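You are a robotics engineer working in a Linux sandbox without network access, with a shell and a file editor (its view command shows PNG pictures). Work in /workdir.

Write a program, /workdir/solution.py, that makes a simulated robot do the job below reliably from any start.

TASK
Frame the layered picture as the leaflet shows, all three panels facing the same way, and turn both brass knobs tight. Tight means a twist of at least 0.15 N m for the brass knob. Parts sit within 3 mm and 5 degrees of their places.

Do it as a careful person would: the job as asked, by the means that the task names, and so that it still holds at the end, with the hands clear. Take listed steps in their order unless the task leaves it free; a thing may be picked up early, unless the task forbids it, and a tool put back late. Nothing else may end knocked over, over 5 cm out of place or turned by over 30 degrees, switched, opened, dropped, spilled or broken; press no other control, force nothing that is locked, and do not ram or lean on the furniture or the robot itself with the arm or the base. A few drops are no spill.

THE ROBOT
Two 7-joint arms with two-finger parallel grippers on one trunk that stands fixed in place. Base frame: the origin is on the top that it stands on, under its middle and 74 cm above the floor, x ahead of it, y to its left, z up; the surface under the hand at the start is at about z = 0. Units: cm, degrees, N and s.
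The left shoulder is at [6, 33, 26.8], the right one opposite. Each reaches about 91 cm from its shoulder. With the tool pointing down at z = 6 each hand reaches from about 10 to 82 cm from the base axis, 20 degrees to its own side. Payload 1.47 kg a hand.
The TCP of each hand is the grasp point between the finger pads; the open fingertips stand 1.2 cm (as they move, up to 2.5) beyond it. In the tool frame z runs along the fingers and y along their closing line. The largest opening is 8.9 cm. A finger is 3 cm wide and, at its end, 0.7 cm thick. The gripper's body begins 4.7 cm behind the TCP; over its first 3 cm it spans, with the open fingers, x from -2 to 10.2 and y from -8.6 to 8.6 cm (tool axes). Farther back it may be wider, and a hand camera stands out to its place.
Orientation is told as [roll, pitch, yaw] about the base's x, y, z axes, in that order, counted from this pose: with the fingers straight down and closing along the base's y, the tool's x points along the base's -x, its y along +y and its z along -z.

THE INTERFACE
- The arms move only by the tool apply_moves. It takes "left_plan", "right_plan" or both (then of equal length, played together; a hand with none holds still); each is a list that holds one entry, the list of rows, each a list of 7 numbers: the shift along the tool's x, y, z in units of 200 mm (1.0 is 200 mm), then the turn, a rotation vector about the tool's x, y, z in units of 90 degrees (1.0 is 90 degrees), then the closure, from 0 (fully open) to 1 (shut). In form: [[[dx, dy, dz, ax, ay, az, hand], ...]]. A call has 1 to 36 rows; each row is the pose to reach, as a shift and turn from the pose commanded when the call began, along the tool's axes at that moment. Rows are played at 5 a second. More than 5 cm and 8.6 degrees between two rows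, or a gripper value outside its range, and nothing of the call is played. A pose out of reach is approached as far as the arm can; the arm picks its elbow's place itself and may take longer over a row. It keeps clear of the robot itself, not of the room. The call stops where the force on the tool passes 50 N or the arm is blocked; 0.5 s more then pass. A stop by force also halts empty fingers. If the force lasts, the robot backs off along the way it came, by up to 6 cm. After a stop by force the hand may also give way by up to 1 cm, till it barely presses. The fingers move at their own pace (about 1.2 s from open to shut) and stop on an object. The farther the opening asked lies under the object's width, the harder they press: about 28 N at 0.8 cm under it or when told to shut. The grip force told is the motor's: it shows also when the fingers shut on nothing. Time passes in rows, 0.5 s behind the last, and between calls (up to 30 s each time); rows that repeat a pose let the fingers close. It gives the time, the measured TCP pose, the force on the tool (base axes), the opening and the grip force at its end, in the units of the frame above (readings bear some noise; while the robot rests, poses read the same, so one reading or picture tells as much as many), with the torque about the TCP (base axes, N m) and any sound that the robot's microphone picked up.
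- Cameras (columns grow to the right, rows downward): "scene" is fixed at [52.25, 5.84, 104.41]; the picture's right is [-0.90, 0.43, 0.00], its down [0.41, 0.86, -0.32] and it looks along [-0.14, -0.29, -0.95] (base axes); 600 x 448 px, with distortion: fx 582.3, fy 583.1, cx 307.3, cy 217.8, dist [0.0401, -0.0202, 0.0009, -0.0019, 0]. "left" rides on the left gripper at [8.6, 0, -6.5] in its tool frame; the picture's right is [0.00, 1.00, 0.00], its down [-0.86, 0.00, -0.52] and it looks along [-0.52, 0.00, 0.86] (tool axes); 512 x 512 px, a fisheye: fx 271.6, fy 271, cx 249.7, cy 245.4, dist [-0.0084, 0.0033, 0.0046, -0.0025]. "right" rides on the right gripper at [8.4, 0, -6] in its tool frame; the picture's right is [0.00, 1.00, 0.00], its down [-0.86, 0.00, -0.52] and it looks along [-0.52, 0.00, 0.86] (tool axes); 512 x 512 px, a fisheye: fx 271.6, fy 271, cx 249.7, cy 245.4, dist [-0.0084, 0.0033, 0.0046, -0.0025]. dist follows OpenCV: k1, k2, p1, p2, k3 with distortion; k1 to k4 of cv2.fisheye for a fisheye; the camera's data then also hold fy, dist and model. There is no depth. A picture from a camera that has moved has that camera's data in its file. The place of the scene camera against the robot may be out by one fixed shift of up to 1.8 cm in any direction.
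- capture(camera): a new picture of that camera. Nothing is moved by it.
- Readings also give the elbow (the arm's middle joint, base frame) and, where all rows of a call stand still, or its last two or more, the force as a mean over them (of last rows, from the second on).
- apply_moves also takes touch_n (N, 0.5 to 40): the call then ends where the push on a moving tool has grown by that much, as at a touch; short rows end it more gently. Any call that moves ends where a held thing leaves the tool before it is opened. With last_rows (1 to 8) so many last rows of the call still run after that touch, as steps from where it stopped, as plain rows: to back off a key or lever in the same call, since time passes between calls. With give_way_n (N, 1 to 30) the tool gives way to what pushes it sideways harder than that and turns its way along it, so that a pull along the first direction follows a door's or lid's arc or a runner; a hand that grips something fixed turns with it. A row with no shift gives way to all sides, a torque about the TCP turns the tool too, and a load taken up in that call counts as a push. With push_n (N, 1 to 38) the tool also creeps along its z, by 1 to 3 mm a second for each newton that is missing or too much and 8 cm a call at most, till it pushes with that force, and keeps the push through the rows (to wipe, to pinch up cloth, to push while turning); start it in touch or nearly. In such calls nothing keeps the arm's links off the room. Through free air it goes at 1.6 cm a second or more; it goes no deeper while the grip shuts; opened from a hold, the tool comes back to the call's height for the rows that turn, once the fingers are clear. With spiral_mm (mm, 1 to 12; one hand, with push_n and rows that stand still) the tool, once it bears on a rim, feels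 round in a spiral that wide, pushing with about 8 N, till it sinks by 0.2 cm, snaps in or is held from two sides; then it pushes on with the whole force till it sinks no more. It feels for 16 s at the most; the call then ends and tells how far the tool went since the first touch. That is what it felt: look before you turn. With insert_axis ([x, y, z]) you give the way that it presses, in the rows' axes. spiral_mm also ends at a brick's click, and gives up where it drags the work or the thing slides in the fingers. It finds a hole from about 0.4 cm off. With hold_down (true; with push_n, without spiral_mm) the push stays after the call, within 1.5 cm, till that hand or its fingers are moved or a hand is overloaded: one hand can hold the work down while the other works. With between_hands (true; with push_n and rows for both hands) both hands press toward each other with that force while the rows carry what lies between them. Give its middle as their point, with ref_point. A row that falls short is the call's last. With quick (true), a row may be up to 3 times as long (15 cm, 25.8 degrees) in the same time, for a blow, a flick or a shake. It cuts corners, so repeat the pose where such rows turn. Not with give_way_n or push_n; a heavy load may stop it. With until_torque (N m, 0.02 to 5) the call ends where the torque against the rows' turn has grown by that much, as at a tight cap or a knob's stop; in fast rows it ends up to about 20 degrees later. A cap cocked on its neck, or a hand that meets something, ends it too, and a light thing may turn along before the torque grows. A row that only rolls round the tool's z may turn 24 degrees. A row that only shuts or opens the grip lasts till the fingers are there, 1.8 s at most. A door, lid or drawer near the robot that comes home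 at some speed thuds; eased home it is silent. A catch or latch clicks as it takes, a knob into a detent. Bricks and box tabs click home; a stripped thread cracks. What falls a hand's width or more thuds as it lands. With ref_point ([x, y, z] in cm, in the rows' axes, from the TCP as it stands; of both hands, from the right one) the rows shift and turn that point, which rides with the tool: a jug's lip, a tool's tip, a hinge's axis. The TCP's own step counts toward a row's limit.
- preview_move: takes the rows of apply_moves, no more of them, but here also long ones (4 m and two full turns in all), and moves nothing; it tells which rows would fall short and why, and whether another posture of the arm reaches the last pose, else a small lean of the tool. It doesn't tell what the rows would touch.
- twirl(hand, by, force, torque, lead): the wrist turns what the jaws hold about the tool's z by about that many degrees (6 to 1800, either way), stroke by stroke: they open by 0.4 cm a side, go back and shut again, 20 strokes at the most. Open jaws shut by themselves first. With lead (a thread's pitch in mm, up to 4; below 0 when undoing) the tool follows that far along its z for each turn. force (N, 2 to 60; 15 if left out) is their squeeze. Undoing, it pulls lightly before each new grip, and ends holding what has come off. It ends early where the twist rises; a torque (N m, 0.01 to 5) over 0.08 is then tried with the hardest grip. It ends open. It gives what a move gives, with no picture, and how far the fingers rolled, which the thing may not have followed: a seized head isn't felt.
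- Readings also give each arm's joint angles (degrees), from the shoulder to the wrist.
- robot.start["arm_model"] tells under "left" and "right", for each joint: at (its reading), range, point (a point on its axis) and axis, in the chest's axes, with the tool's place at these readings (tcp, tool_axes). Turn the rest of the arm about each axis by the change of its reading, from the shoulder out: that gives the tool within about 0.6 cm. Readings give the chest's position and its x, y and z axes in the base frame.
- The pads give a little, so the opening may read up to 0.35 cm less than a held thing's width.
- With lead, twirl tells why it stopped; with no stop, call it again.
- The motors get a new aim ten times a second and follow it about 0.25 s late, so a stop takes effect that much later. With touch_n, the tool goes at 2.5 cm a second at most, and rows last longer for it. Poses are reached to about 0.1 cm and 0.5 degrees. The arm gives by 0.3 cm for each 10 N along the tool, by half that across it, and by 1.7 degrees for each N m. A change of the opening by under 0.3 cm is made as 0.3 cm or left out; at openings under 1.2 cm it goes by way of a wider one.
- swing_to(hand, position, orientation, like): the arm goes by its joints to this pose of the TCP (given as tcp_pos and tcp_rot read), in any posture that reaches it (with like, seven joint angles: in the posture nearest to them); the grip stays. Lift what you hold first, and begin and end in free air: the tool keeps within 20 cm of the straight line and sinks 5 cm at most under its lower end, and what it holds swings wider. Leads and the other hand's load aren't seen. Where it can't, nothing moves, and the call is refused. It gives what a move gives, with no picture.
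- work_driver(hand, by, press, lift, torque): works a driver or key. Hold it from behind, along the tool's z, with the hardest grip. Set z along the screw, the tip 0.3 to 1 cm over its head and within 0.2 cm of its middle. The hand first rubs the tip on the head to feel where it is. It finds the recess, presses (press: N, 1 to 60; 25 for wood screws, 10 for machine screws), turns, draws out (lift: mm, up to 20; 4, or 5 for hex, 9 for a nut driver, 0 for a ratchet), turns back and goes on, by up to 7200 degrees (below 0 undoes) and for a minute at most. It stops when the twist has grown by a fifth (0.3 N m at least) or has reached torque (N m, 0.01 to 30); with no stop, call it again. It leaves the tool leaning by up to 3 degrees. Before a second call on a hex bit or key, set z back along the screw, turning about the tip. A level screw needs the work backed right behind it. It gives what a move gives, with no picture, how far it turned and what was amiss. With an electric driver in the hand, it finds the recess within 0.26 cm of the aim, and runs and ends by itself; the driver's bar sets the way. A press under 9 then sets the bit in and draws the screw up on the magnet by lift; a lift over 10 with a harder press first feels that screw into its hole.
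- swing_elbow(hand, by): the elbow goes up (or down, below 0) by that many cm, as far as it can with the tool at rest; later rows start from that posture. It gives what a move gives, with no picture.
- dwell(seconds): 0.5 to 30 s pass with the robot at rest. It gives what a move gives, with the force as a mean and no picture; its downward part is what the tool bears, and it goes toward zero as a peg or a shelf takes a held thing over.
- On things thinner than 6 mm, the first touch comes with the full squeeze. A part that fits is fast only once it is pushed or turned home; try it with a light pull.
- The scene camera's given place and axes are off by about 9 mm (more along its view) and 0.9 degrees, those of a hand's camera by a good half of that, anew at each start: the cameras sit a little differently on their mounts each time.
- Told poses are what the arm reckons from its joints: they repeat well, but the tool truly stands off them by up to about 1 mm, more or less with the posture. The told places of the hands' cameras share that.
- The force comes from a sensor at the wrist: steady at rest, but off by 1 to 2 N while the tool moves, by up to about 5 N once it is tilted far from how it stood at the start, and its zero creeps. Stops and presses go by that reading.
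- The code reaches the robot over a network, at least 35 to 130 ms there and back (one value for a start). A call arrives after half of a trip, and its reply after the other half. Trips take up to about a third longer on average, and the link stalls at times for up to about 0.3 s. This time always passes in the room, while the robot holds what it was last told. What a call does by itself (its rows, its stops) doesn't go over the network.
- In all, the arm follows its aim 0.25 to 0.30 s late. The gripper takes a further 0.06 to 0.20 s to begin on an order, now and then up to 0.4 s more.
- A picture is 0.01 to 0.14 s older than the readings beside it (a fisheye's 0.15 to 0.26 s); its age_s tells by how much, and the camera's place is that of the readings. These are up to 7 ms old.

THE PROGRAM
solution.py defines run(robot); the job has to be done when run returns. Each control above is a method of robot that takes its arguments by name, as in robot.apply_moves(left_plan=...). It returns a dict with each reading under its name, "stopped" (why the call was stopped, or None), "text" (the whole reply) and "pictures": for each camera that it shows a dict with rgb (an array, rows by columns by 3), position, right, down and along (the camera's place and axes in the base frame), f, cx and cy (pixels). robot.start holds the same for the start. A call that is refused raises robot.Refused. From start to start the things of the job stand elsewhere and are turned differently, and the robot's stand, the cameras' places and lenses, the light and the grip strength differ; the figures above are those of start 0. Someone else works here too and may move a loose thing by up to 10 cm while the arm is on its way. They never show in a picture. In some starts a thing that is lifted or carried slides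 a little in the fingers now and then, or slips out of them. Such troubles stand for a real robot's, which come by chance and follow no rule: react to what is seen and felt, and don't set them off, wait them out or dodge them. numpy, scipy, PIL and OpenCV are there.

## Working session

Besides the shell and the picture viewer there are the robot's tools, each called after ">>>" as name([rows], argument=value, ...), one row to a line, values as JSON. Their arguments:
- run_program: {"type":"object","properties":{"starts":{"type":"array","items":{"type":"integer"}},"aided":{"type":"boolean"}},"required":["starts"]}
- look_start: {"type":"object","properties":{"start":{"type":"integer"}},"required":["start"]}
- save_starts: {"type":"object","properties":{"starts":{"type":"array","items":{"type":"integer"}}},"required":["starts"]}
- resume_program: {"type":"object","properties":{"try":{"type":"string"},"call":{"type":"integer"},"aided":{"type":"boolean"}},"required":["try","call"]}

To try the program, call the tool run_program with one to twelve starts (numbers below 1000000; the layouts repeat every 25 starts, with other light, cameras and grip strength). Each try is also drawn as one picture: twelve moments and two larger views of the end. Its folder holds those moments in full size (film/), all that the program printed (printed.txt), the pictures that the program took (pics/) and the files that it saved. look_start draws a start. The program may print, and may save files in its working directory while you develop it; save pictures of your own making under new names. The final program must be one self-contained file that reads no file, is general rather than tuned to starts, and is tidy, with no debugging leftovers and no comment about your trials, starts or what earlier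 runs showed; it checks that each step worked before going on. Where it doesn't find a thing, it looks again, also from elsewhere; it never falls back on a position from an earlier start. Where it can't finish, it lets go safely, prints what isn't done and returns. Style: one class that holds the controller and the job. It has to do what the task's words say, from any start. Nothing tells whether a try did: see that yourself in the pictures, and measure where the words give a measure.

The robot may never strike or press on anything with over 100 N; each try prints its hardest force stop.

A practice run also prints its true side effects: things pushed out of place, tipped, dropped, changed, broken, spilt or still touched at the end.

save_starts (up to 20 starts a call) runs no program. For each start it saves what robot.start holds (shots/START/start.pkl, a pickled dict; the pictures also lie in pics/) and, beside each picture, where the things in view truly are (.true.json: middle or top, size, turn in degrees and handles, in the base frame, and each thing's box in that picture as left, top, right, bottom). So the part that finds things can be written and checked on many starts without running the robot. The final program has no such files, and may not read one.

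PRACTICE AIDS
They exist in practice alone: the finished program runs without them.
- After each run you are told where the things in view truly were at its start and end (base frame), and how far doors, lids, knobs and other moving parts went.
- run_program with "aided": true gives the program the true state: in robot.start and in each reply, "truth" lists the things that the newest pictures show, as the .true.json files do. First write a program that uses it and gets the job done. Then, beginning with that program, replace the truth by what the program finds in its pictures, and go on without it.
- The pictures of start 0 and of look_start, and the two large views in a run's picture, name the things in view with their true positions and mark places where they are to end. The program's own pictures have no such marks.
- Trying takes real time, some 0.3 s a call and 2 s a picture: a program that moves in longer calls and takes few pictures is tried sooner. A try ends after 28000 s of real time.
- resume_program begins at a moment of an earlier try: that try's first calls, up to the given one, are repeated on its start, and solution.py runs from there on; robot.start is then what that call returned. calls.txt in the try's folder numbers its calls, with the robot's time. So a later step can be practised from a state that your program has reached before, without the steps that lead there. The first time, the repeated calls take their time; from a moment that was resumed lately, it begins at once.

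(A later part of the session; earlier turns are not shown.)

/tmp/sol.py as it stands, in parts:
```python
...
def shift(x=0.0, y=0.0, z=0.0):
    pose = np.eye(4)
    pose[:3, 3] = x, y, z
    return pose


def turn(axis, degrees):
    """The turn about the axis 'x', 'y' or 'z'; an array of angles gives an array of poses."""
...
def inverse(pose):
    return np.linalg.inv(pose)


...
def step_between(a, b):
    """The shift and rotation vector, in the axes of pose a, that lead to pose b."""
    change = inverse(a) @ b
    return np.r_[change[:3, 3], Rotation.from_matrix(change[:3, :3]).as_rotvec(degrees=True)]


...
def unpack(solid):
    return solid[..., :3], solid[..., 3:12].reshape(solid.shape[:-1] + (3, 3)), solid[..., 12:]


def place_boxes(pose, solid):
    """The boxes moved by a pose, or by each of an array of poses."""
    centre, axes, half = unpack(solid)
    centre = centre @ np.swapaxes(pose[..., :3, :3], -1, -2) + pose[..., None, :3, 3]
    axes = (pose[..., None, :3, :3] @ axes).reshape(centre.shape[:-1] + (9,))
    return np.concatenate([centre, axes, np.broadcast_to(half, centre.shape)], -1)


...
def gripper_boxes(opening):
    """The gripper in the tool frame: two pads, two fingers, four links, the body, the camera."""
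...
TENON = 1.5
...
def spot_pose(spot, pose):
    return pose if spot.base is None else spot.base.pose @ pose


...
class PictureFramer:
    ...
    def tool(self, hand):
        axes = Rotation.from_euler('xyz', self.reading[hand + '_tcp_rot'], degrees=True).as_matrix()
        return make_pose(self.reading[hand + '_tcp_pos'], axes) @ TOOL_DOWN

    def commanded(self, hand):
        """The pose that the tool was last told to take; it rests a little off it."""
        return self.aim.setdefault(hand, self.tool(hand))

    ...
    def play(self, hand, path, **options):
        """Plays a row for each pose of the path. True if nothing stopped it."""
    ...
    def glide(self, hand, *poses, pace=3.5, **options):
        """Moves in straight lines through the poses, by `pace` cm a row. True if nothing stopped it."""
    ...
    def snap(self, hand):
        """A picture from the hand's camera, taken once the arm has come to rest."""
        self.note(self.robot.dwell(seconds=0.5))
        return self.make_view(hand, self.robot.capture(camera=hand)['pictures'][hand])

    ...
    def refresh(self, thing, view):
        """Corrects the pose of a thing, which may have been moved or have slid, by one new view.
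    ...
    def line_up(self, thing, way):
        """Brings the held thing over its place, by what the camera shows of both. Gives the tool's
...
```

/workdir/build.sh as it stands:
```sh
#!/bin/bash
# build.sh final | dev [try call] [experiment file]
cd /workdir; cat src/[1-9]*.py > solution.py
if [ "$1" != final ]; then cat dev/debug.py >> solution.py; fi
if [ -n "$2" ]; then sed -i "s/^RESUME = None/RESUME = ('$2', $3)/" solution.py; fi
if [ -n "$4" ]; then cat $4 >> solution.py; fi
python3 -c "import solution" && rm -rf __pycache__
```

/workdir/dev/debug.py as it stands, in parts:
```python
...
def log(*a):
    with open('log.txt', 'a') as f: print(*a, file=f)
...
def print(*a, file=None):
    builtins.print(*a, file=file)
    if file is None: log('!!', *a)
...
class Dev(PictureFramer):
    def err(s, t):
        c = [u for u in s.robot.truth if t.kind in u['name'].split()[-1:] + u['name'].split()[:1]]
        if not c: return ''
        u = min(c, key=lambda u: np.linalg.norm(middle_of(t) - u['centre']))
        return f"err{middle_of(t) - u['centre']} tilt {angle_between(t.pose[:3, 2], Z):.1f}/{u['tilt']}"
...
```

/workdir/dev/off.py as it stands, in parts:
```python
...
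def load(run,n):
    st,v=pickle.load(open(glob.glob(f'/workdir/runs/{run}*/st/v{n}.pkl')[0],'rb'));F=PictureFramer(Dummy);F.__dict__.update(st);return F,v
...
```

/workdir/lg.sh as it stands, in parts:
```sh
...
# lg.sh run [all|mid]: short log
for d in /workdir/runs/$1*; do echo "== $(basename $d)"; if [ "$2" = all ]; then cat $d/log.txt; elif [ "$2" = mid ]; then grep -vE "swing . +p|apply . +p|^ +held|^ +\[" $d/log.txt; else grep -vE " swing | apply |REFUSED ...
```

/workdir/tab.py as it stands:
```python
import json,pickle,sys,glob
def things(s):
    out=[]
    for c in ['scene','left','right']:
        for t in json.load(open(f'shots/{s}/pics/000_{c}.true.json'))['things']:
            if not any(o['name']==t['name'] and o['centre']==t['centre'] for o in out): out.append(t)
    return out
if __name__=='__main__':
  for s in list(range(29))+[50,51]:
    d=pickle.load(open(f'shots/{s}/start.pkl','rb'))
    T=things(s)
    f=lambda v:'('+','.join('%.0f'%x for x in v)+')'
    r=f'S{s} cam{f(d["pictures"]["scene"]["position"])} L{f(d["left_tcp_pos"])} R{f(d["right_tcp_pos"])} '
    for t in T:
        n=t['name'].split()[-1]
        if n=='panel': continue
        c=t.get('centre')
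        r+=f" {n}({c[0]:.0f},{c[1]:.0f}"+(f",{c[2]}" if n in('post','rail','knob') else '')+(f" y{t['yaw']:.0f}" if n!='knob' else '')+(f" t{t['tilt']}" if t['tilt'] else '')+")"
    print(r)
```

```bash
cd /workdir && python3 - <<'E'
import pickle
out,rd=pickle.load(open('runs/021_start0/o.pkl','rb'))
for o in out[:3]: print(o[0],o[3][:1200]);print()
E
ls runs/020_start224; head -5 runs/020_start224/calls.txt | cut -c1-300
```

```text
own right hand would fall short: row 19, 20, 21, 22, 23, 24, 25, 26, 27, 28, 29, 30, 31, 32, 33, 34, 35, 36 (row 19: the arm would meet the robot's body; short by 0.6 cm and 0.0 degrees; no clear posture reaches the last pose from here)

other right hand would fall short: row 13, 14, 15, 16, 17, 18, 19, 20, 21, 22, 23, 24, 25, 26, 27, 28, 29, 30, 31, 32, 33, 34, 35, 36 (row 13: the arm would meet the other arm; short by 0.3 cm and 0.0 degrees; no clear posture reaches the last pose from here)

trunk right hand would fall short: row 2, 3, 4, 5, 6, 7, 8, 9, 10, 11, 12, 13, 14, 15, 16, 17, 18, 19, 20, 21, 22, 23, 24, 25, 26, 27, 28, 29, 30, 31, 32, 33, 34, 35, 36 (row 2: the arm would meet the other arm; short by 4.1 cm and 0.0 degrees; no clear posture reaches the last pose from here)

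calls.txt
film
film.png
log.txt
pics
printed.txt
solution.py
st
1 1.3 s apply_moves
2 2.4 s apply_moves
3 5.4 s swing_to
4 6.6 s dwell
5 6.7 s capture
```

```bash
cd /workdir && cat > t9.py <<'E'
__name__='x'
exec(open('t6.py').read())
from scipy.optimize import least_squares
u=np.array([p for p in itertools.product(np.linspace(-1,1,7),repeat=3) if np.sum(np.abs(p)==1)>=2])
def pts(T,w,c):
    m,a,h=unpack(place_boxes(T,gripper_boxes(w)));P=(m[:,None]+(u*h[:,None])@np.swapaxes(a,1,2))
    return np.linalg.norm(P[...,:2]-c,axis=-1),P[...,2],P
for key,c in ((('own',"the arm would meet the robot's body"),(6,-33)),(('other','the arm would meet the other arm'),(6,33)),(('other',"the arm would meet the robot's body"),(6,33))):
    D=[pts(T,w,c) for w,T in R[key]];zs=np.array([0,4,8,12,16,20,24,28,34.])
    def res(f): return np.r_[[(r-np.interp(z,zs,f)).min() for r,z,_ in D],.05*np.diff(f)]
    s=least_squares(res,np.full(len(zs),8.),loss='soft_l1',f_scale=.3);print(key,s.x)
    e=res(s.x)[:len(D)];print(np.percentile(e,[0,10,25,50,75,90,100]))
    by=collections.defaultdict(list)
    for (r,z,P),x in zip(D,e):
        k=np.unravel_index((r-np.interp(z,zs,s.x)).argmin(),r.shape);by[k[0]//2 if k[0]<8 else k[0]].append((x,z[k],np.degrees(np.arctan2(*(P[k][:2]-c)[::-1]))))
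    for k in sorted(by): print(' part',k,len(by[k]),' '.join('%.1f(z%.0f,a%.0f)'%v for v in sorted(by[k],key=lambda v:v[1])[:: max(1,len(by[k])//22)]))
E
python3 t9.py; grep -h "pick hills\|pick meadow" runs/020_start2{12,24}/log.txt
```

```text
('own', "the arm would meet the robot's body") [6.73 7.81 8.1  6.85 6.99 6.68 4.01 7.3  3.99]
[-1.29 -0.55 -0.23  0.    0.24  0.4   0.64]
 part 0 80 -0.2(z3,a59) -0.2(z4,a53) -0.3(z5,a54) 0.2(z5,a31) 0.2(z5,a32) 0.4(z6,a18) 0.4(z6,a7) -0.1(z8,a39) -0.3(z8,a47) 0.3(z8,a4) 0.1(z9,a41) -0.6(z10,a40) 0.2(z11,a26) 0.3(z13,a12) 0.4(z13,a-14) 0.1(z14,a19) 0.0(z14,a34) 0.4(z15,a-14) 0.1(z15,a17) 0.1(z17,a8) 0.0(z19,a46) -0.8(z19,a18) -0.4(z19,a43) 0.1(z20,a65) 0.0(z20,a62) -0.4(z20,a13) -0.2(z21,a15)
 part 1 7 -0.2(z4,a46) -0.2(z4,a57) 0.5(z5,a22) 0.2(z6,a24) 0.1(z7,a39) 0.0(z7,a41) -0.1(z8,a46)
 part 3 10 -1.3(z9,a71) -0.5(z9,a36) 0.2(z12,a5) 0.0(z14,a36) -0.6(z16,a43) -0.1(z16,a17) -0.4(z17,a14) -0.5(z17,a74) 0.0(z28,a92) -0.0(z29,a74)
 part 8 1 -0.0(z16,a34)
 part 10 1 -0.4(z13,a71)
 part 12 1 0.5(z14,a41)
('other', 'the arm would meet the other arm') [ 8.    7.95  7.61  7.31  6.32  5.73 12.35 11.36  8.62]
[-4.53 -2.28 -1.2  -0.    0.89  1.52  3.93]
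 part 3 5 1.4(z24,a-65) -3.7(z24,a-30) 0.3(z24,a-43) 2.3(z27,a-73) -1.2(z27,a-26)
 part 8 7 2.2(z24,a-52) 0.5(z24,a-59) -3.3(z24,a-22) -2.8(z25,a-23) 1.3(z25,a-48) -0.3(z26,a-27) -1.5(z26,a-23)
 part 9 28 -0.3(z23,a-36) 0.8(z23,a-46) -2.0(z24,a-75) -0.9(z24,a-63) 0.0(z24,a-24) 1.4(z24,a-57) 0.8(z25,a-46) -2.3(z25,a-17) 2.3(z25,a-59) -0.6(z25,a-28) -3.3(z25,a-35) -1.7(z25,a-26) 0.4(z25,a-69) -0.5(z25,a-52) -0.5(z25,a-60) -0.3(z25,a-41) -0.1(z25,a-54) -1.7(z25,a-33) 1.7(z25,a-72) -2.3(z25,a-27) 0.5(z25,a-18) 2.1(z26,a-55) -0.2(z26,a-20) -1.2(z27,a-27) 1.5(z27,a-66) -2.7(z28,a-27) 0.2(z28,a-36) -0.6(z38,a-28)
 part 10 13 1.5(z22,a-29) 0.5(z24,a-51) 0.2(z24,a-75) 1.1(z24,a-66) 0.8(z24,a-48) -0.9(z24,a-36) 0.6(z25,a-73) 1.6(z26,a-58) 0.2(z28,a-38) -0.2(z29,a-38) -0.5(z30,a-37) 3.9(z30,a-70) 3.3(z30,a-61)
 part 11 4 -0.1(z22,a-42) -1.3(z23,a-21) -2.1(z23,a-57) -0.4(z24,a-39)
 part 12 18 -0.0(z8,a-40) 0.0(z14,a-36) 0.6(z23,a-52) 1.2(z24,a-70) -1.3(z24,a-6) -2.2(z24,a1) -1.3(z24,a-21) 0.8(z24,a-67) 0.9(z24,a-70) 0.4(z24,a-72) 0.2(z24,a-74) -2.9(z27,a-25) -4.5(z27,a-7) 1.3(z27,a-63) 1.2(z29,a-46) -0.3(z29,a-44) 1.0(z31,a-43) -0.1(z31,a-29)
('other', "the arm would meet the robot's body") [9.64 7.31 7.62 6.89 4.92 7.53 9.54 9.54 9.54]
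[-0.91 -0.21 -0.06  0.    0.06  0.32  0.37]
 part 0 2 0.0(z1,a-46) -0.0(z3,a-25)
 part 9 2 -0.1(z23,a-34) 0.0(z24,a-6)
 part 10 1 0.4(z21,a-22)
 part 12 6 0.0(z8,a-42) 0.3(z13,a-7) -0.9(z13,a-60) 0.1(z15,a-48) -0.0(z17,a-90) -0.2(z21,a-24)
 #148 pick meadow right cost6.5 lean12 [103. -29. -14. 163. 157. -51. 154.] grasp [-2.5   0.    5.85] [ 0.17  0.   -0.98]
 #194 pick hills right cost5.0 lean21 [126. -72. -34. 167. -30. 104. -16.] grasp [-3.5   0.    9.45] [ 0.34  0.   -0.94]
 #202 pick meadow right cost5.7 lean12 [ 90. -19.  -4. 157. 163. -47. 153.] grasp [-3.25  0.    5.6 ] [ 0.17  0.   -0.98]
 #221 pick meadow right cost5.7 lean10 [ -13.  -31.   23.  163. -152.  -52. -139.] grasp [ 2.5  -0.    5.85] [-0.17  0.   -0.98]
 #272 pick hills right cost3.2 lean21 [ 83. -56.   2. 168.  -8.  87. -42.] grasp [-2.75  0.    9.14] [ 0.34  0.   -0.94]
```

```bash
cd /workdir && awk '/#85 put post/{f=1} f' runs/020_start224/log.txt | grep -v "held" | head -75 | sed -E 's/ +/ /g; s/stopped in row/row/' | cut -c1-170; cat t7.py; ls dev
```

```text
 #85 put post final=True cost0.8 lean60 [-38. -1. 1. 137. 39. 93. 30.]
 #86 t143 apply r p[ 61.25 -41.04 19.1 ] F[ 1.9 -0.4 -1. ] w4.59 
 #87 t145 swing r p[ 47.29 -39.51 15.97] F[ 1.2 -0.9 -1.7] w4.59 
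 #88 t147 swing r p[ 34.65 -35.15 18.7 ] F[ 1.9 -1.3 -3. ] w4.59 UNLIKE [-38. -1. 1. 137. 39. 93. 30.] [-26. -1. -11. 137. 38. 93. 30.] 
 #90 refresh post True m0.68 seen65 [ 0.03 0.02 0.01 0.1 0.01 -0.14] err[ 0.02 -0.12 0.1 ] tilt 0.2/0
 #90 refresh plinth True m0.93 seen51 [-0.06 0.01 -0. 0. 0. -0.05] err[ 0.03 -0.05 -0.01] tilt 0.0/0
 #91 t150 apply r p[ 34.66 -35.19 14.65] F[ 1.7 -1.2 -2.5] w4.59 
 #93 refresh post True m0.70 seen65 [ 0. 0. 0. -0. 0. -0.09] err[ 0. -0.04 0.05] tilt 0.2/0
 #93 refresh plinth True m0.91 seen54 [-0. 0.03 -0. 0. 0. -0.04] err[ 0.01 -0.05 -0.01] tilt 0.0/0
 #94 t154 apply r p[ 34.66 -35.19 14.67] F[ 1.8 -1.1 -2.7] w4.59 
 #95 t155 apply r p[ 34.68 -35.22 14.25] F[ 1.5 -1.1 -2.9] w4.59 
 #96 t157 apply r {'touch_n': 9} p[ 34.73 -35.23 13.97] F[ 1.7 -0.9 -1.3] w4.59 STOP row 7 (right hand): touch
 #97 t158 apply r p[ 34.6 -35.22 14.35] F[ 1. -0.9 -2.9] w4.59 
 #98 t158 apply r p[ 34.68 -35.4 14.19] F[ 1.6 -1.1 -2.4] w4.59 
 #99 t160 apply r {'touch_n': 9} p[ 34.68 -35.4 13.99] F[ 1.3 -1.4 -1.6] w4.59 STOP row 7 (right hand): touch
 #100 t161 apply r p[ 34.67 -35.4 14.35] F[ 1.6 -1.2 -2.4] w4.59 
 #101 t162 apply r p[ 34.81 -35.2 14.12] F[ 1.8 -0.9 -2.7] w4.59 
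 #102 t164 apply r {'touch_n': 9} p[ 34.84 -35.29 13.95] F[ 1.6 -1.2 -1.8] w4.59 STOP row 6 (right hand): touch
 #103 t165 apply r p[ 34.79 -35.17 14.4 ] F[ 1.4 -1.3 -3.1] w4.59 
 #104 t166 apply r p[ 34.46 -35.22 14.23] F[ 1.6 -1.1 -3.2] w4.59 
 #105 t168 apply r {'touch_n': 9} p[ 34.53 -35.28 13.85] F[ 1.8 -1.5 -1.6] w4.59 STOP row 8 (right hand): touch
 #106 t169 apply r p[ 34.51 -35.23 14.37] F[ 1.8 -0.7 -3. ] w4.59 
 #107 t170 apply r p[ 34.6 -35.1 14.21] F[ 1.7 -1.2 -3. ] w4.59 
 #108 t172 apply r {'touch_n': 9} p[ 34.64 -35.09 13.98] F[ 1.3 -0.9 -1.9] w4.59 STOP row 7 (right hand): touch
 #109 t173 apply r p[ 34.61 -35.12 14.36] F[ 1.6 -1.1 -3.3] w4.59 
 #110 t174 apply r p[ 34.81 -35.36 14.17] F[ 1.7 -0.7 -2.9] w4.59 
 #111 t176 apply r {'touch_n': 9} p[ 34.84 -35.4 13.97] F[ 1.8 -1.2 -1.3] w4.59 STOP row 6 (right hand): touch
 #112 t177 apply r p[ 34.79 -35.39 14.37] F[ 2. -1.1 -2.8] w4.59 
 #113 t178 apply r p[ 34.48 -35.44 14.25] F[ 1.4 -1.1 -2.8] w4.59 
 #114 t180 apply r {'touch_n': 9} p[ 34.51 -35.5 13.96] F[ 1.1 -1.3 -1.7] w4.59 STOP row 7 (right hand): touch
 #115 t181 apply r p[ 34.55 -35.35 14.38] F[ 1.6 -1.1 -2.7] w4.59 
 #116 t182 apply r p[ 34.8 -35.02 14.2 ] F[ 1.5 -0.6 -2.9] w4.59 
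 #117 t184 apply r {'touch_n': 9} p[ 34.8 -35.08 13.97] F[ 1.5 -1.1 -1.7] w4.59 STOP row 6 (right hand): touch
 #118 t185 apply r p[ 34.79 -35.03 14.39] F[ 1.7 -1.3 -3. ] w4.59 
 #119 t186 apply r p[ 34.51 -35.08 14.23] F[ 1.2 -1.2 -3.2] w4.59 
 #120 t188 apply r {'touch_n': 9} p[ 34.56 -35.09 13.95] F[ 1.5 -1.5 -1.1] w4.59 STOP row 7 (right hand): touch
 #121 t189 apply r p[ 34.41 -35.08 14.36] F[ 1.5 -1.3 -3.1] w4.59 
 #122 t190 apply r p[ 34.62 -35.51 14.22] F[ 1.3 -0.8 -3.3] w4.59 
 #123 t192 apply r {'touch_n': 9} p[ 34.63 -35.53 13.96] F[ 1.3 -1.2 -1.6] w4.59 STOP row 6 (right hand): touch
 #124 t193 apply r p[ 34.72 -35.56 14.42] F[ 1.6 -1.1 -2.8] w4.59 
 #125 t194 apply r p[ 34.97 -35.23 14.17] F[ 1.5 -1.4 -3. ] w4.59 
 #126 t196 apply r {'touch_n': 9} p[ 34.97 -35.31 13.94] F[ 1.4 -1.4 -1.6] w4.59 STOP row 7 (right hand): touch
 #127 t197 apply r p[ 34.97 -35.1 14.41] F[ 1.7 -1.3 -3. ] w4.59 
 #128 t198 apply r p[ 34.44 -35.21 14.23] F[ 1.3 -1.6 -2.5] w4.59 
 #129 t200 apply r {'touch_n': 9} p[ 34.46 -35.22 13.95] F[ 1.2 -1. -1.3] w4.59 STOP row 7 (right hand): touch
 #130 t201 apply r p[ 34.29 -35.19 14.41] F[ 1.1 -1.2 -2.6] w4.59 
 #131 t202 apply r p[ 34.6 -34.88 14.17] F[ 1.2 -1.1 -3.1] w4.59 
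 #132 t204 apply r {'touch_n': 9} p[ 34.65 -34.95 13.98] F[ 1.7 -1.2 -1.2] w4.59 STOP row 6 (right hand): touch
 #133 t205 apply r p[ 34.56 -34.93 14.38] F[ 1. -1.3 -2.6] w4.59 
 #134 t206 apply r p[ 34.55 -34.92 17.84] F[ 1.5 -0.8 -2.9] w4.59 
!! Trying again: the post does not go into its place.
 #134 put post final=True cost0.8 lean60 [-38. -1. 0. 137. 38. 93. 30.]
 #135 t207 swing r p[ 34.65 -35.27 18.65] F[ 1.2 -1.3 -2.4] w4.59 UNLIKE [-38. -1. 0. 137. 38. 93. 30.] [-26. -1. -12. 137. 38. 93. 30.] 
 #137 refresh post True m0.73 seen65 [ 0.03 -0.02 0.01 -0.12 -0.13 -0.1 ] err[-0.04 -0.12 0.02] tilt 0.3/0
 #137 refresh plinth True m0.94 seen51 [ 0.01 0.02 -0. 0. 0. 0.01] err[-0.01 -0.04 -0.01] tilt 0.0/0
 #138 t211 apply r p[ 34.69 -35.18 14.65] F[ 1.3 -0.5 -3. ] w4.59 
 #140 refresh post True m0.76 seen65 [ 0.05 -0. -0.01 -0.01 -0.31 -0.08] err[ 0.03 -0.06 0.04] tilt 0.3/0
 #140 refresh plinth True m0.90 seen54 [ 0. -0.03 0.01 -0. -0. -0.03] err[ 0.02 -0.04 -0.01] tilt 0.0/0
 #141 t214 apply r p[ 34.69 -35.18 14.66] F[ 1.6 -1. -2.8] w4.59 
 #142 t215 apply r p[ 34.69 -35.21 14.24] F[ 1.7 -0.9 -3.1] w4.59 
 #143 t217 apply r {'touch_n': 9} p[ 34.72 -35.24 13.93] F[ 1.4 -1. -1.5] w4.59 STOP row 6 (right hand): touch
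 #144 t218 apply r p[ 34.72 -35.21 14.37] F[ 2. -1. -2.8] w4.59 
 #145 t218 apply r p[ 34.72 -35.34 14.21] F[ 1.2 -1.4 -2.6] w4.59 
 #146 t221 apply r {'touch_n': 9} p[ 34.69 -35.34 13.06] F[ 1.6 -1.2 -2.5] w4.59 
 #147 t222 apply r {'touch_n': 10} p[ 34.7 -35.31 12.92] F[ 1.6 -1.3 -2.6] w4.59 
 #148 t224 apply r {'touch_n': 9} p[ 34.7 -35.34 12.46] F[ 1.3 -0.6 -0.8] w4.59 STOP row 8 (right hand): touch
 #149 t226 apply r p[ 34.7 -35.34 12.46] F[ 1.5 -1.2 -1.8] w5.97 
 #150 t227 apply r p[ 34.72 -35.39 18.65] F[ 1.8 -1.3 -1.9] w5.97 
 #151 t229 swing r p[ 36.53 -36.23 25.27] F[-0.4 -0.1 -0.5] w5.97 
 #154 t232 swing r p[ 28.27 -24.57 28.69] F[-1.1 0.5 -0.3] w5.97 
 #156 examine post True m0.71 lead12.9 [ 34.42 -33.14 9.63] err[0.02 0.06 0.03] tilt 0.2/0
#156 INSTALL post t233
 #157 t235 swing r p[ 61.05 -44.69 26.54] F[-0.1 -0.2 -0.1] w5.97 
 #160 t238 swing r p[ 58.66 -56.11 22.9 ] F[-0.2 -0.5 -0.6] w5.97 
 #163 t242 swing r p[ 63.82 -45.7 22.91] F[-1.6 0.4 -0.3] w5.97 
exec(open('dev/off.py').read())
import re
from tab import things
im=np.full((500,1000,3),255,np.uint8)
for d in sorted(sum([glob.glob(f'runs/{r}*') for r in sys.argv[1:]],[])):
    n=int(d.split('start')[1])%25;yaw=[u for u in things(n) if 'plinth' in u['name']][0]['yaw'];Rz=turn('z',yaw)[:2,:2]
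    for part in open(d+'/log.txt').read().split('pick ')[1:]:
        if not part.startswith('post') or 'final=True' not in part: continue
        lean=int(re.search(r'final=True cost\S+ lean(\d+)',part)[1])
        L=[(l,np.array(re.search(r' p\[(.*?)\]',l)[1].split(),float)) for l in part.split('final=True',1)[1].split('examine')[0].split('\n') if ' apply ' in l]
        T=[k for k,(l,p) in enumerate(L) if 'touch_n' in l];home=L[T[-1]][1];s=f'{d[5:]} lean{lean} '
        for k in T:
            a=L[k-1][1]-home;b=L[k][1]-home
            if a[2]<1.6: continue
            x,y=a[:2]@Rz;x2,y2=b[:2]@Rz
            if b[2]<1.42: s+=f'({x:.2f},{y:.2f}>{x2:.2f},{y2:.2f} z{b[2]:.2f}) '
            else: s+='.'
            if b[2]>1: x,y=x2,y2
            cv2.circle(im,(int(250+500*(lean>40)+x*700),int(250-y*700)),5,(0,160,0) if b[2]<1 else (0,160,255) if b[2]<1.42 else (0,0,255),-1)
        print(s)
for o in (250,750):
    for r in (.035,.135): cv2.rectangle(im,(int(o-r*700),int(250-r*700)),(int(o+r*700),int(250+r*700)),(0,0,0))
cv2.imwrite('v/a.png',im)
ba.py
debug.py
e1.py
e2.py
e3.py
e4.py
ed.py
meas.py
off.py
survey_only.py
x0.py
```

```bash
cd /workdir && tail -n 30 dev/e1.py dev/e2.py dev/e3.py | cut -c1-220; grep -l spiral_mm runs/*/log.txt; grep -h -A1 spiral_mm runs/*/log.txt | sed -E 's/ +/ /g' | cut -c1-330 | head -24; python3 t7.py 01 020
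```

```text
==> dev/e1.py <==
def run(robot):
    F=PictureFramer(robot);h='right';F.closure[h]=1.0
    q0=F.joints(h);print(q0)
    goal=np.array([-20.,-33,-1,142,-50,23,0])
    P=link_poses(h,np.linspace(q0,goal,5))[3];pass
    def sw(q,like=True):
        tool=link_poses(h,q)[3];a=Rotation.from_matrix((tool@TOOL_DOWN)[:3,:3]).as_euler('xyz',degrees=True);t=F.reading['time_s'];t0=time.time()
        try: F.note(robot.swing_to(hand=h,position=tool[:3,3].tolist(),orientation=a.tolist(),**({'like':q.tolist()} if like else {})));print('ok',q.round(),tool[:3,3].round(),abs(F.joints(h)-q).max().round());return Tru
        except robot.Refused as e: print('REFUSED',q.round(),tool[:3,3].round())

    for f in (.2,.3,.4,.5,.6,.8,1): sw(q0+f*(goal-q0))
    sw(q0);q=q0.copy()
    for j in (5,4,6,0):
        q[j]=goal[j];sw(q)
    sw(goal)
    for q7 in (-40,-20,20,60): sw(np.r_[goal[:6],q7])
    sw(q0);F.grip(h,5);print('open');sw(goal);sw(q0)

==> dev/e2.py <==
def screw_on(s, knob, hand, tool):
    second=any(t.done for t in s.all_of('knob'))
    def tr():
        u=min((u for u in s.robot.truth if 'knob' in u['name']),key=lambda u:np.linalg.norm(s.tool(hand)[:3,3]-u['centre']));log('   knob',{k:v for k,v in u.items() if k not in('box','size','name')},'dz',(s.tool(hand)-to
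    off=shift(.3*second)
    s.glide(hand, off@shift(z=1.5) @ tool)
    s.glide(hand, off@shift(z=-0.3) @ tool, pace=0.12, touch_n=3);tr()
    s.play(hand,[s.tool(hand)]*5,push_n=6,spiral_mm=4);tr()
    knob.hand = None
    for by in (360,720,1800,1800):
        s.note(s.robot.twirl(hand=hand, by=by, force=20, torque=0.25, lead=1.0));tr()
    s.closure[hand] = -1
    s.grip(hand, 5);tr()
    knob.pose=tool@knob.hold;knob.base=s.all_of('plinth')[0]
    s.move(hand, shift(z=6) @ s.tool(hand))
Dev.screw_on=screw_on
def frun(s):
    s.survey()
    for k in ('post','post','rail','knob','knob'): s.install(k)
Dev.run=frun

==> dev/e3.py <==
def run(robot):
    np.set_printoptions(precision=2,suppress=True,linewidth=200)
    F=PictureFramer(robot);h='right'
    F.move(h,shift(z=42-F.tool(h)[2,3])@F.tool(h))
    tool=F.ready_pose(h,30,0,36,0)
    q=F.postures(h,[tool[None]],F.hand_solid(h),TRUNK,0)[1][0];F.swing(h,q);cmd=link_poses(h,q)[3]
    print('swing',(F.tool(h)-cmd)[:3,3])
    def go(name,d,n=3,still=0,**k):
        nonlocal cmd
        rows=[(step_between(cmd,shift(*(np.array(d)*min(i+1,n)/n))@cmd)/(20,20,20,90,90,90)).tolist()+[0.0] for i in range(n+still)]
        F.note(robot.apply_moves(right_plan=[rows],**k));cmd=shift(*d)@cmd
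        if 0: print(name,d,(100*(F.tool(h)-cmd)[:3,3]).round().astype(int),step_between(cmd,F.tool(h))[3:].round(1))
    go('down',(0,0,-24),8)
    def pic():
        F.note(robot.dwell(seconds=.5));return cv2.cvtColor(robot.capture(camera=h)['pictures'][h]['rgb'],cv2.COLOR_RGB2GRAY).astype(np.float32)
    import pickle;out=[(cmd,F.tool(h),pic())]
    for d in [(.03,0,0)]*7+[(-.03,0,0)]*5+[(0,.03,0)]*6:
        go('p',d);im=pic();out.append((cmd,F.tool(h),im))
    pickle.dump(out,open('o.pkl','wb'))
runs/017_start0/log.txt
runs/017_start10/log.txt
runs/017_start2/log.txt
 #198 t300 apply r {'push_n': 6, 'spiral_mm': 4} p[40.75 -6.64 20.19] F[-0.7 -0.2 4.5] w2.61 the right tool went since the first touch=[0.05, 0.04, -0.2]
 ["right joints allow a turn about the tool's z of: [220.0, -130.0]", 'the right tool went since the first touch: [0.05, 0.04, -0.2]'] [0.02, 0.1, 0.0]
--
 #237 t530 apply r {'push_n': 6, 'spiral_mm': 4} p[ 29.94 -22.18 20.34] F[-2.4 -4.8 6.6] w2.5 the right tool went since the first touch=[-0.41, 0.49, -0.48]
 ["right joints allow a turn about the tool's z of: [140.0, -300.0]", 'the right tool went since the first touch: [-0.41, 0.49, -0.48]'] [-0.28, 0.16, -0.03]
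--
 #346 t425 apply r {'push_n': 6, 'spiral_mm': 4} p[ 41.98 -37.13 20.16] F[1.2 0.7 4.5] w2.5 the right tool went since the first touch=[-0.19, -0.24, -0.24]
 ["right joints allow a turn about the tool's z of: [130.0, -280.0]", 'the right tool went since the first touch: [-0.19, -0.24, -0.24]'] [0.06, -0.17, 0.0]
--
 #384 t649 apply r {'push_n': 6, 'spiral_mm': 4} p[ 25.15 -46.28 20.19] F[0.6 0.8 5.1] w2.5 the right tool went since the first touch=[-0.05, -0.14, -0.17]
 ["right joints allow a turn about the tool's z of: [220.0, -270.0]", 'the right tool went since the first touch: [-0.05, -0.14, -0.17]'] [0.01, -0.12, 0.01]
--
 #277 t392 apply r {'push_n': 6, 'spiral_mm': 4} p[ 44.65 -37.31 20.15] F[-0.1 1.1 5. ] w2.55 the right tool went since the first touch=[0.0, -0.01, -0.24]
 ["right joints allow a turn about the tool's z of: [40.0, -320.0]", 'the right tool went since the first touch: [0.0, -0.01, -0.24]'] [0.0, -0.09, -0.02]
--
 #320 t626 apply r {'push_n': 6, 'spiral_mm': 4} p[ 25.49 -39.9 20.16] F[ 0.7 -2.1 7.3] w2.49 the right tool went since the first touch=[-0.44, 0.17, -0.54]
 ["right joints allow a turn about the tool's z of: [80.0, -360.0]", 'the right tool went since the first touch: [-0.44, 0.17, -0.54]'] [-0.23, 0.04, 0.0]Traceback (most recent call last):
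  File "/workdir/t7.py", line 7, in <module>
    for part in open(d+'/log.txt').read().split('pick ')[1:]:
                ~~~~^^^^^^^^^^^^^^
FileNotFoundError: [Errno 2] No such file or directory: 'runs/010_start16/log.txt'
```

```bash
cd /workdir && cat > dev/e5.py <<'E'
def experiment(F,t,w):
    h=w.hand;tool=F.line_up(t,w);B=w.spot.base.pose
    def S1(rim):
        F.glide(h,shift(z=.3)@rim,pace=.3)
        F.play(h,[F.commanded(h)]*3,push_n=8,spiral_mm=3,insert_axis=(-rim[2,:3]).tolist())
    def S3(rim):
        pose=rim@t.hold;c=pose@shift(.6,1.5,-TENON)
        P=lambda x,z,k:c@shift(x,x,z)@turn('y',8*k)@turn('x',-3.5*k)@shift(-.6,-1.5,TENON)@inverse(t.hold)
        F.glide(h,P(-.22,.3,1),pace=.6)
        F.glide(h,P(-.22,-.2,1),P(.15,-.24,1),P(.15,-.24,0),P(0,-.8,0),pace=.1,touch_n=9)
    for name,S in (('spiral',S1),('tilt',S3)):
        for off in [(0,0),(.12,0),(-.12,.1),(0,-.12),(.12,.12),(-.15,-.15)]:
            rim=shift(*(B[:2,:2]@off),TENON)@tool;t0=F.reading['time_s']
            S(rim);T=F.tool(h)
            log('RESULT',name,off,'depth %.2f'%(rim[2,3]-T[2,3]),'at',(T[:2,3]-tool[:2,3])@B[:2,:2],'t %.0f'%(F.reading['time_s']-t0),F.err(t),F.err(F.plinth))
            F.aim.pop(h,None);F.glide(h,shift(z=rim[2,3]+.7-T[2,3])@T,pace=.4);F.glide(h,shift(z=TENON+.7)@tool,pace=.5)
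            F.refresh(t,F.snap(h));tool=spot_pose(w.spot,w.pose)@inverse(t.hold)
E
./build.sh dev 020_start224 85 dev/e5.py
```

```text
(no output)
```

>>> resume_program(try="020_start224", call=85, aided=true)

```text
start 224: the program ran to its end; ended at 334 s after 81 calls; force stops 0; side effects: pic post0 is still touched; picture: runs/022_start224/film.png
truly, at the start (base frame, cm): picture plinth middle [35.5, -42.6, 1.4], turned 97.0 degrees; frame post middle [68.0, -70.3, 1.8], turned 157.0 degrees; frame post middle [65.7, -53.9, 8.3], turned 161.0 degrees; frame rail middle [48.1, -68.1, 1.6], turned -64.0 degrees; meadow panel middle [15.8, -20.5, 3.7], turned -54.0 degrees; hills panel middle [11.6, -23.6, 5.4], turned -54.0 degrees; sky panel middle [19.9, -17.5, 7.2], turned -54.0 degrees; brass knob middle [76.0, -67.8, 1.2], turned -70.0 degrees; brass knob middle [57.8, -62.4, 2.0], turned -60.0 degrees; leaflet middle [43.0, -8.6, 13.3], turned -57.0 degrees; panel rack middle [15.8, -20.5, 1.2], turned -54.0 degrees
truly, at the end (base frame, cm): picture plinth middle [35.5, -42.6, 1.4], turned 97.0 degrees; frame post middle [34.4, -33.0, 11.6], turned 98.0 degrees; frame post middle [65.7, -53.9, 8.3], turned 161.0 degrees; frame rail middle [48.1, -68.1, 1.6], turned -64.0 degrees; meadow panel middle [15.8, -20.5, 3.7], turned -54.0 degrees; hills panel middle [11.6, -23.6, 5.4], turned -54.0 degrees; sky panel middle [19.9, -17.5, 7.2], turned -54.0 degrees; brass knob middle [76.0, -67.8, 1.2], turned -70.0 degrees; brass knob middle [57.8, -62.4, 2.0], turned -60.0 degrees; panel rack middle [15.8, -20.5, 1.2], turned -54.0 degrees; leaflet middle [43.0, -8.6, 13.3], turned -57.0 degrees; moulding board middle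 [57.7, -64.6, 1.3], turned -40.0 degrees
```

```bash
cd /workdir && grep -E "RESULT|refresh|spiral_mm|Error" runs/022_start224/log.txt | sed -E 's/ +/ /g' | cut -c1-260
```

```text
 #90 refresh post True m0.68 seen64 [ 0.11 0.01 -0.04 0.11 -0.16 -0.1 ] err[-0.01 -0.05 0.1 ] tilt 0.6/0
 #90 refresh plinth True m0.93 seen51 [-0.07 0.02 -0. 0. 0. -0.01] err[ 0.03 -0.06 -0.01] tilt 0.0/0
 #93 refresh post True m0.65 seen64 [ 0.04 0. -0.02 -0. -0.1 -0.1 ] err[-0. -0.1 0.07] tilt 0.1/0
 #93 refresh plinth True m0.91 seen45 [ 0.02 0.04 0. 0. -0. -0.1 ] err[-0.01 -0.04 -0. ] tilt 0.0/0
 #96 t156 apply r {'push_n': 8, 'spiral_mm': 3, 'insert_axis': [0.869559494140832, -0.0037978208372066997, 0.4938135910507412]} p[ 34.7 -35.28 12.54] F[ 1.5 -0.8 -1.5] w4.59 STOP stopped in row 3 (right hand): it sank and bears again, or is held from two sides
RESULT spiral (0, 0) depth 1.43 at [-0.11 -0.03] t 5 err[ 0.03 -0.1 0.07] tilt 0.1/0 err[-0.01 -0.04 -0. ] tilt 0.0/0
 #100 refresh post True m0.69 seen64 [ 0.02 -0.01 0. -0.09 -0.03 -0.13] err[-0.04 -0.06 0.08] tilt 0.1/0
 #102 t171 apply r {'push_n': 8, 'spiral_mm': 3, 'insert_axis': [0.8698224463598084, -0.0022124353281543054, 0.4933599263606198]} p[ 34.72 -35.49 12.47] F[ 1.4 -1.2 -1.6] w4.59 STOP stopped in row 3 (right hand): it sank and bears again, or is held from two si
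RESULT spiral (0.12, 0) depth 1.50 at [-0.33 -0.02] t 11 err[ 0.06 -0.1 0.01] tilt 0.6/2 err[-0.01 -0.04 -0. ] tilt 0.0/0
 #106 refresh post True m0.70 seen64 [-0.04 -0.03 0.07 -0.16 0.27 -0.05] err[-0.02 -0.05 0.06] tilt 0.4/1
 #108 t195 apply r {'push_n': 8, 'spiral_mm': 3, 'insert_axis': [0.867476180154337, 0.0005007448487381958, 0.49747846799578765]} p[ 34.61 -35.57 12.38] F[5.2 2.3 3.9] w4.59 the right tool went since the first touch=[-0.03, -0.21, -0.11]
RESULT spiral (-0.12, 0.1) depth 1.53 at [-0.4 0.11] t 21 err[-0.02 -0.09 -0.02] tilt 0.6/2 err[-0.01 -0.04 -0. ] tilt 0.0/0
 #112 refresh post True m0.75 seen66 [-0.22 0.01 0.13 0.02 1.6 0.15] err[ 0.05 -0.09 0.04] tilt 1.3/2
 #114 t220 apply r {'push_n': 8, 'spiral_mm': 3, 'insert_axis': [0.8532317616364173, -5.146457374695298e-06, 0.5215319366139795]} p[ 34.75 -35.19 12.31] F[-4.2 0.1 5.8] w4.59 the right tool went since the first touch=[0.14, 0.06, -0.09]
RESULT spiral (0, -0.12) depth 1.54 at [-0.09 -0.08] t 21 err[ 0.01 -0.08 -0.03] tilt 1.0/1 err[-0.01 -0.04 -0. ] tilt 0.0/0
 #118 refresh post True m0.73 seen66 [-0. -0.02 0.11 -0.16 0.02 0.01] err[ 0.01 -0.09 0.08] tilt 0.8/0
 #120 t243 apply r {'push_n': 8, 'spiral_mm': 3, 'insert_axis': [0.8530110271709161, 0.0027796987142488672, 0.5218854862897373]} p[ 34.85 -35.26 13.67] F[0.2 0.7 3.9] w4.59 the right tool went since the first touch=[0.09, -0.13, -0.11]
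RESULT spiral (0.12, 0.12) depth 0.07 at [-0.17 -0.18] t 19 err[ 0.03 -0.04 -0.07] tilt 0.5/1 err[-0.01 -0.04 -0. ] tilt 0.0/0
 #124 refresh post True m0.66 seen65 [ 0.04 -0. 0.09 0.01 -0.05 -0.06] err[ 0.03 -0.09 -0.01] tilt 0.6/1
 #126 t266 apply r {'push_n': 8, 'spiral_mm': 3, 'insert_axis': [0.8534871988146937, 0.002522926783859228, 0.5211077012479186]} p[ 34.82 -35.44 13.55] F[ 2.9 -0.1 4.2] w4.59 the right tool went since the first touch=[-0.06, -0.11, -0.13]
RESULT spiral (-0.15, -0.15) depth 0.10 at [-0.38 -0.13] t 20 err[ 0.02 -0.09 -0.11] tilt 0.8/1 err[-0.01 -0.04 -0. ] tilt 0.0/0
 #130 refresh post True m0.70 seen64 [ 0.04 0.01 0.13 0.06 -0.08 -0.02] err[ 0.03 -0.04 -0.02] tilt 0.7/1
RESULT tilt (0, 0) depth 0.37 at [-1.35 -0.29] t 5 err[ 0.06 -0.1 0.03] tilt 9.3/9 err[-0.01 -0.04 -0. ] tilt 0.0/0
 #136 refresh post True m0.66 seen64 [ 0.04 -0. 0.02 0.04 -0.04 -0.05] err[-0.04 -0.08 0.11] tilt 0.2/0
RESULT tilt (0.12, 0) depth 0.26 at [-1.08 -0.5 ] t 8 err[ 0.06 -0.18 0.06] tilt 7.0/7 err[-0.01 -0.04 -0. ] tilt 0.0/0
 #142 refresh post True m0.70 seen64 [-0.05 -0.02 0.01 -0.17 0.27 -0.07] err[ 0.03 -0.13 0.01] tilt 0.5/0
RESULT tilt (-0.12, 0.1) depth 0.39 at [-1.57 -0.59] t 7 err[-0.01 -0.13 -0.03] tilt 8.2/10 err[-0.01 -0.04 -0. ] tilt 0.0/0
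 #148 refresh post True m0.67 seen64 [-0.12 -0.02 0.06 -0.17 0.66 0.02] err[-0.04 -0.1 0.1 ] tilt 0.6/1
RESULT tilt (0, -0.12) depth 0.19 at [-1.25 -0.69] t 4 err[-0.01 -0.09 0.06] tilt 7.7/9 err[-0.01 -0.04 -0. ] tilt 0.0/0
 #154 refresh post True m0.73 seen64 [-0.03 -0. -0.01 -0.02 0.39 0. ] err[ 0.04 -0.04 0.02] tilt 0.3/1
RESULT tilt (0.12, 0.12) depth 0.23 at [-1.09 -0.48] t 8 err[ 0.05 -0.1 0.08] tilt 6.9/8 err[-0.01 -0.04 -0. ] tilt 0.0/0
 #160 refresh post True m0.71 seen64 [-0.08 0. 0.03 0.04 0.53 0.01] err[ 0.05 -0.04 0.07] tilt 0.3/1
RESULT tilt (-0.15, -0.15) depth 0.17 at [-1.45 -0.59] t 4 err[ 0.01 -0.09 0.09] tilt 8.1/9 err[-0.01 -0.04 -0. ] tilt 0.0/0
 #166 refresh post True m0.73 seen64 [-0.03 0. -0.01 0.02 0.31 -0.02] err[-0.01 -0.11 0.09] tilt 0.4/1
```

```bash
cd /workdir && cat > dev/e5.py <<'E'
def experiment(F,t,w):
    h=w.hand;tool=F.line_up(t,w);B=w.spot.base.pose;G=tool@t.hold;out=[]
    for off in itertools.product(np.arange(-3,4)*.06,np.arange(-2,3)*.06):
        rim=shift(*(G[:2,:2]@off),TENON)@tool
        F.glide(h,shift(z=.6)@rim,shift(z=.2)@rim,pace=.3)
        a=step_between(shift(z=TENON)@G@shift(z=-TENON),F.tool(h)@t.hold@shift(z=-TENON))
        F.glide(h,shift(z=-.7)@rim,pace=.12,touch_n=7)
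        b=step_between(shift(z=TENON)@G@shift(z=-TENON),F.tool(h)@t.hold@shift(z=-TENON))
        log('RESULT',np.array(off),a,b);out.append((off,a,b))
        F.glide(h,shift(z=.6)@rim,pace=.7)
    F.refresh(t,F.snap(h));pickle.dump(out,open('o.pkl','wb'));log(F.reading['text'])
E
./build.sh dev 020_start224 85 dev/e5.py
```

```text
(no output)
```

>>> resume_program(try="020_start224", call=85, aided=true)

```text
start 224: the program ran to its end; ended at 293 s after 116 calls; force stops 0; side effects: pic post0 is still touched; picture: runs/023_start224/film.png
truly, at the start (base frame, cm): picture plinth middle [35.5, -42.6, 1.4], turned 97.0 degrees; frame post middle [68.0, -70.3, 1.8], turned 157.0 degrees; frame post middle [65.7, -53.9, 8.3], turned 161.0 degrees; frame rail middle [48.1, -68.1, 1.6], turned -64.0 degrees; meadow panel middle [15.8, -20.5, 3.7], turned -54.0 degrees; hills panel middle [11.6, -23.6, 5.4], turned -54.0 degrees; sky panel middle [19.9, -17.5, 7.2], turned -54.0 degrees; brass knob middle [76.0, -67.8, 1.2], turned -70.0 degrees; brass knob middle [57.8, -62.4, 2.0], turned -60.0 degrees; leaflet middle [43.0, -8.6, 13.3], turned -57.0 degrees; panel rack middle [15.8, -20.5, 1.2], turned -54.0 degrees
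truly, at the end (base frame, cm): picture plinth middle [35.5, -42.6, 1.4], turned 97.0 degrees; frame post middle [34.5, -33.2, 11.7], turned 96.0 degrees; frame rail middle [48.1, -68.1, 1.6], turned -64.0 degrees; meadow panel middle [15.8, -20.5, 3.7], turned -54.0 degrees; hills panel middle [11.6, -23.6, 5.4], turned -54.0 degrees; sky panel middle [19.9, -17.5, 7.2], turned -54.0 degrees; brass knob middle [76.0, -67.8, 1.2], turned -70.0 degrees; brass knob middle [57.8, -62.4, 2.0], turned -60.0 degrees; panel rack middle [15.8, -20.5, 1.2], turned -54.0 degrees; leaflet middle [43.0, -8.6, 13.3], turned -57.0 degrees; moulding board middle [57.7, -64.6, 1.3], turned -40.0 degrees
```

```bash
cd /workdir && grep -E "RESULT|refresh|Error|^right" runs/023_start224/log.txt | sed -E 's/ +/ /g; s/([ [-])0\./\1./g' | cut -c1-200
```

```text
 #90 refresh post True m0.69 seen64 [ .11 .01 -.04 .11 -.16 -.12] err[ .01 -.04 .03] tilt .2/0
 #90 refresh plinth True m0.93 seen51 [-.07 .02 -.01 -. . .03] err[ .03 -.06 -.01] tilt .0/0
 #93 refresh post True m0.67 seen64 [ .03 . -.01 -.02 -.06 -.1 ] err[ .02 -.09 .05] tilt .2/0
 #93 refresh plinth True m0.90 seen44 [ .01 .03 -.01 . . -.17] err[ . -.06 -.01] tilt .0/0
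RESULT [-.18 -.12] [-.15 -.13 .17 .06 -.16 .12] [-.15 -.1 .06 .01 .04 .11]
RESULT [-.18 -.06] [-.16 -.13 .19 .01 .04 .11] [-.18 -.08 .05 -.04 .14 .09]
RESULT [-.18 . ] [-.21 .01 .25 .01 .04 .11] [-.22 .04 .04 .01 .14 .11]
RESULT [-.18 .06] [-.11 .02 .16 -.14 -.36 -.33] [-.11 .04 .08 -.09 -.26 -.32]
RESULT [-.18 .12] [-.27 .05 .15 .01 .14 .11] [-.25 .09 .05 .01 .24 .11]
RESULT [-.12 -.12] [-.07 -.2 .15 -.14 -.26 .17] [-.05 -.19 .05 -.14 -.16 .17]
RESULT [-.12 -.06] [-.06 .06 .18 .36 -.36 -.3 ] [-.07 .04 .05 .21 -.16 -.24]
RESULT [-.12 . ] [-.2 .02 .19 .21 -.16 -.24] [-.17 .03 .05 .06 .04 -.28]
RESULT [-.12 .06] [-.22 .02 .2 .06 .04 .32] [-.19 .04 .08 .06 .14 .22]
RESULT [-.12 .12] [-.06 .08 .18 .06 .04 .32] [-.01 .11 .05 .06 .04 .32]
RESULT [-.06 -.12] [-.21 -.14 .21 .06 .04 -.28] [-.18 -.09 .05 .01 .04 -.19]
RESULT [-.06 -.06] [-.01 -.19 .21 -.14 -.36 -.23] [ .05 -.14 .06 -.19 -.36 -.25]
RESULT [-.06 . ] [-.15 -.01 .14 -.09 .14 .28] [-.11 . .05 -.09 .24 .38]
RESULT [-.06 .06] [-.15 -.03 .22 -.09 .24 -.12] [-.15 .01 .04 .01 .44 -.09]
RESULT [-.06 .12] [ .08 .17 .17 .26 -.66 -.13] [ .02 .15 .06 .26 -.56 -.03]
RESULT [ . -.12] [-. -.15 .18 -.14 .04 -.03] [-.03 -.14 .04 -.28 .24 .03]
RESULT [ . -.06] [ .01 -.02 .21 .21 .04 -.04] [ . -.04 .05 .01 .34 .11]
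RESULT [. .] [-.01 .01 .2 .31 -.46 -.02] [ .11 .02 -.72 .26 -.56 .07]
RESULT [. .06] [-.03 .12 .18 .31 -.36 -.02] [ .02 .14 .05 .31 -.36 -.02]
RESULT [. .12] [-.04 .07 .12 -.19 -.26 .05] [ .08 .06 -.82 -.19 -.36 -.05]
RESULT [ .06 -.12] [ .09 -.19 .18 -.19 -.26 .05] [ .09 -.18 .05 -.24 -.16 .04]
RESULT [ .06 -.06] [ .04 -.14 .14 -.04 .04 -.01] [ .04 -.15 .06 -.09 .14 -.02]
RESULT [.06 . ] [-.01 . .15 .01 .04 -.09] [ .04 .02 -.76 -.04 .04 -.01]
RESULT [.06 .06] [-.04 .14 .2 .01 .04 .01] [ .02 .03 -.74 -.09 .04 -.02]
RESULT [.06 .12] [ .04 .18 .16 .01 .04 -.09] [ .03 .17 .07 .01 .04 -.09]
RESULT [ .12 -.12] [ .07 -.1 .14 .01 .04 -.09] [ .13 -.05 .01 .01 .04 .01]
RESULT [ .12 -.06] [ .11 -.16 .23 .01 .04 .01] [ .12 -.14 .05 -.09 .14 -.02]
RESULT [.12 . ] [ .12 .01 .17 .26 -.46 .07] [ .09 -.01 -.71 .31 -.36 -.02]
RESULT [.12 .06] [ .12 .12 .19 .31 -.46 -.02] [ .09 .05 -.76 -.04 -.46 .09]
RESULT [.12 .12] [ .13 .15 .18 .26 -.46 .07] [ .14 .17 .06 .31 -.46 -.02]
RESULT [ .18 -.12] [ .19 -.19 .19 -.09 .14 -.02] [ .19 -.17 .05 -.18 .24 .05]
RESULT [ .18 -.06] [ .14 -.06 .19 -.09 .14 -.02] [ .1 .03 -.71 .16 .14 .04]
RESULT [.18 . ] [ .12 .01 .19 .06 -.16 -.08] [ .11 .02 -.74 .06 -.16 -.08]
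RESULT [.18 .06] [ .1 .11 .16 .06 -.16 .02] [ .11 .04 -.74 .01 -.16 -.09]
RESULT [.18 .12] [ .13 .15 .17 .06 -.16 -.08] [ .15 .13 .01 .01 -.16 -.09]
 #201 refresh post True m0.66 seen64 [-.02 -.03 . -.21 .1 -.08] err[ .06 -.11 .01] tilt .2/0
right_tcp_pos: [34.82, -35.28, 14.59]
right_tcp_rot: [.3, -60.2, 96.4]
right_wrist_force: [1.7, -1.2, -3.0]
right_mean force: [1.62, -1.28, -3.0]
right_wrist_torque: [.35, .17, .2]
right_grip_width: 4.59
right_finger_force: 27.8
right_joint angles: [-24.7, 5.0, -12.1, 138.2, 39.7, 88.3, 25.4]
right_elbow: [12.52, -37.19, 55.51]
```

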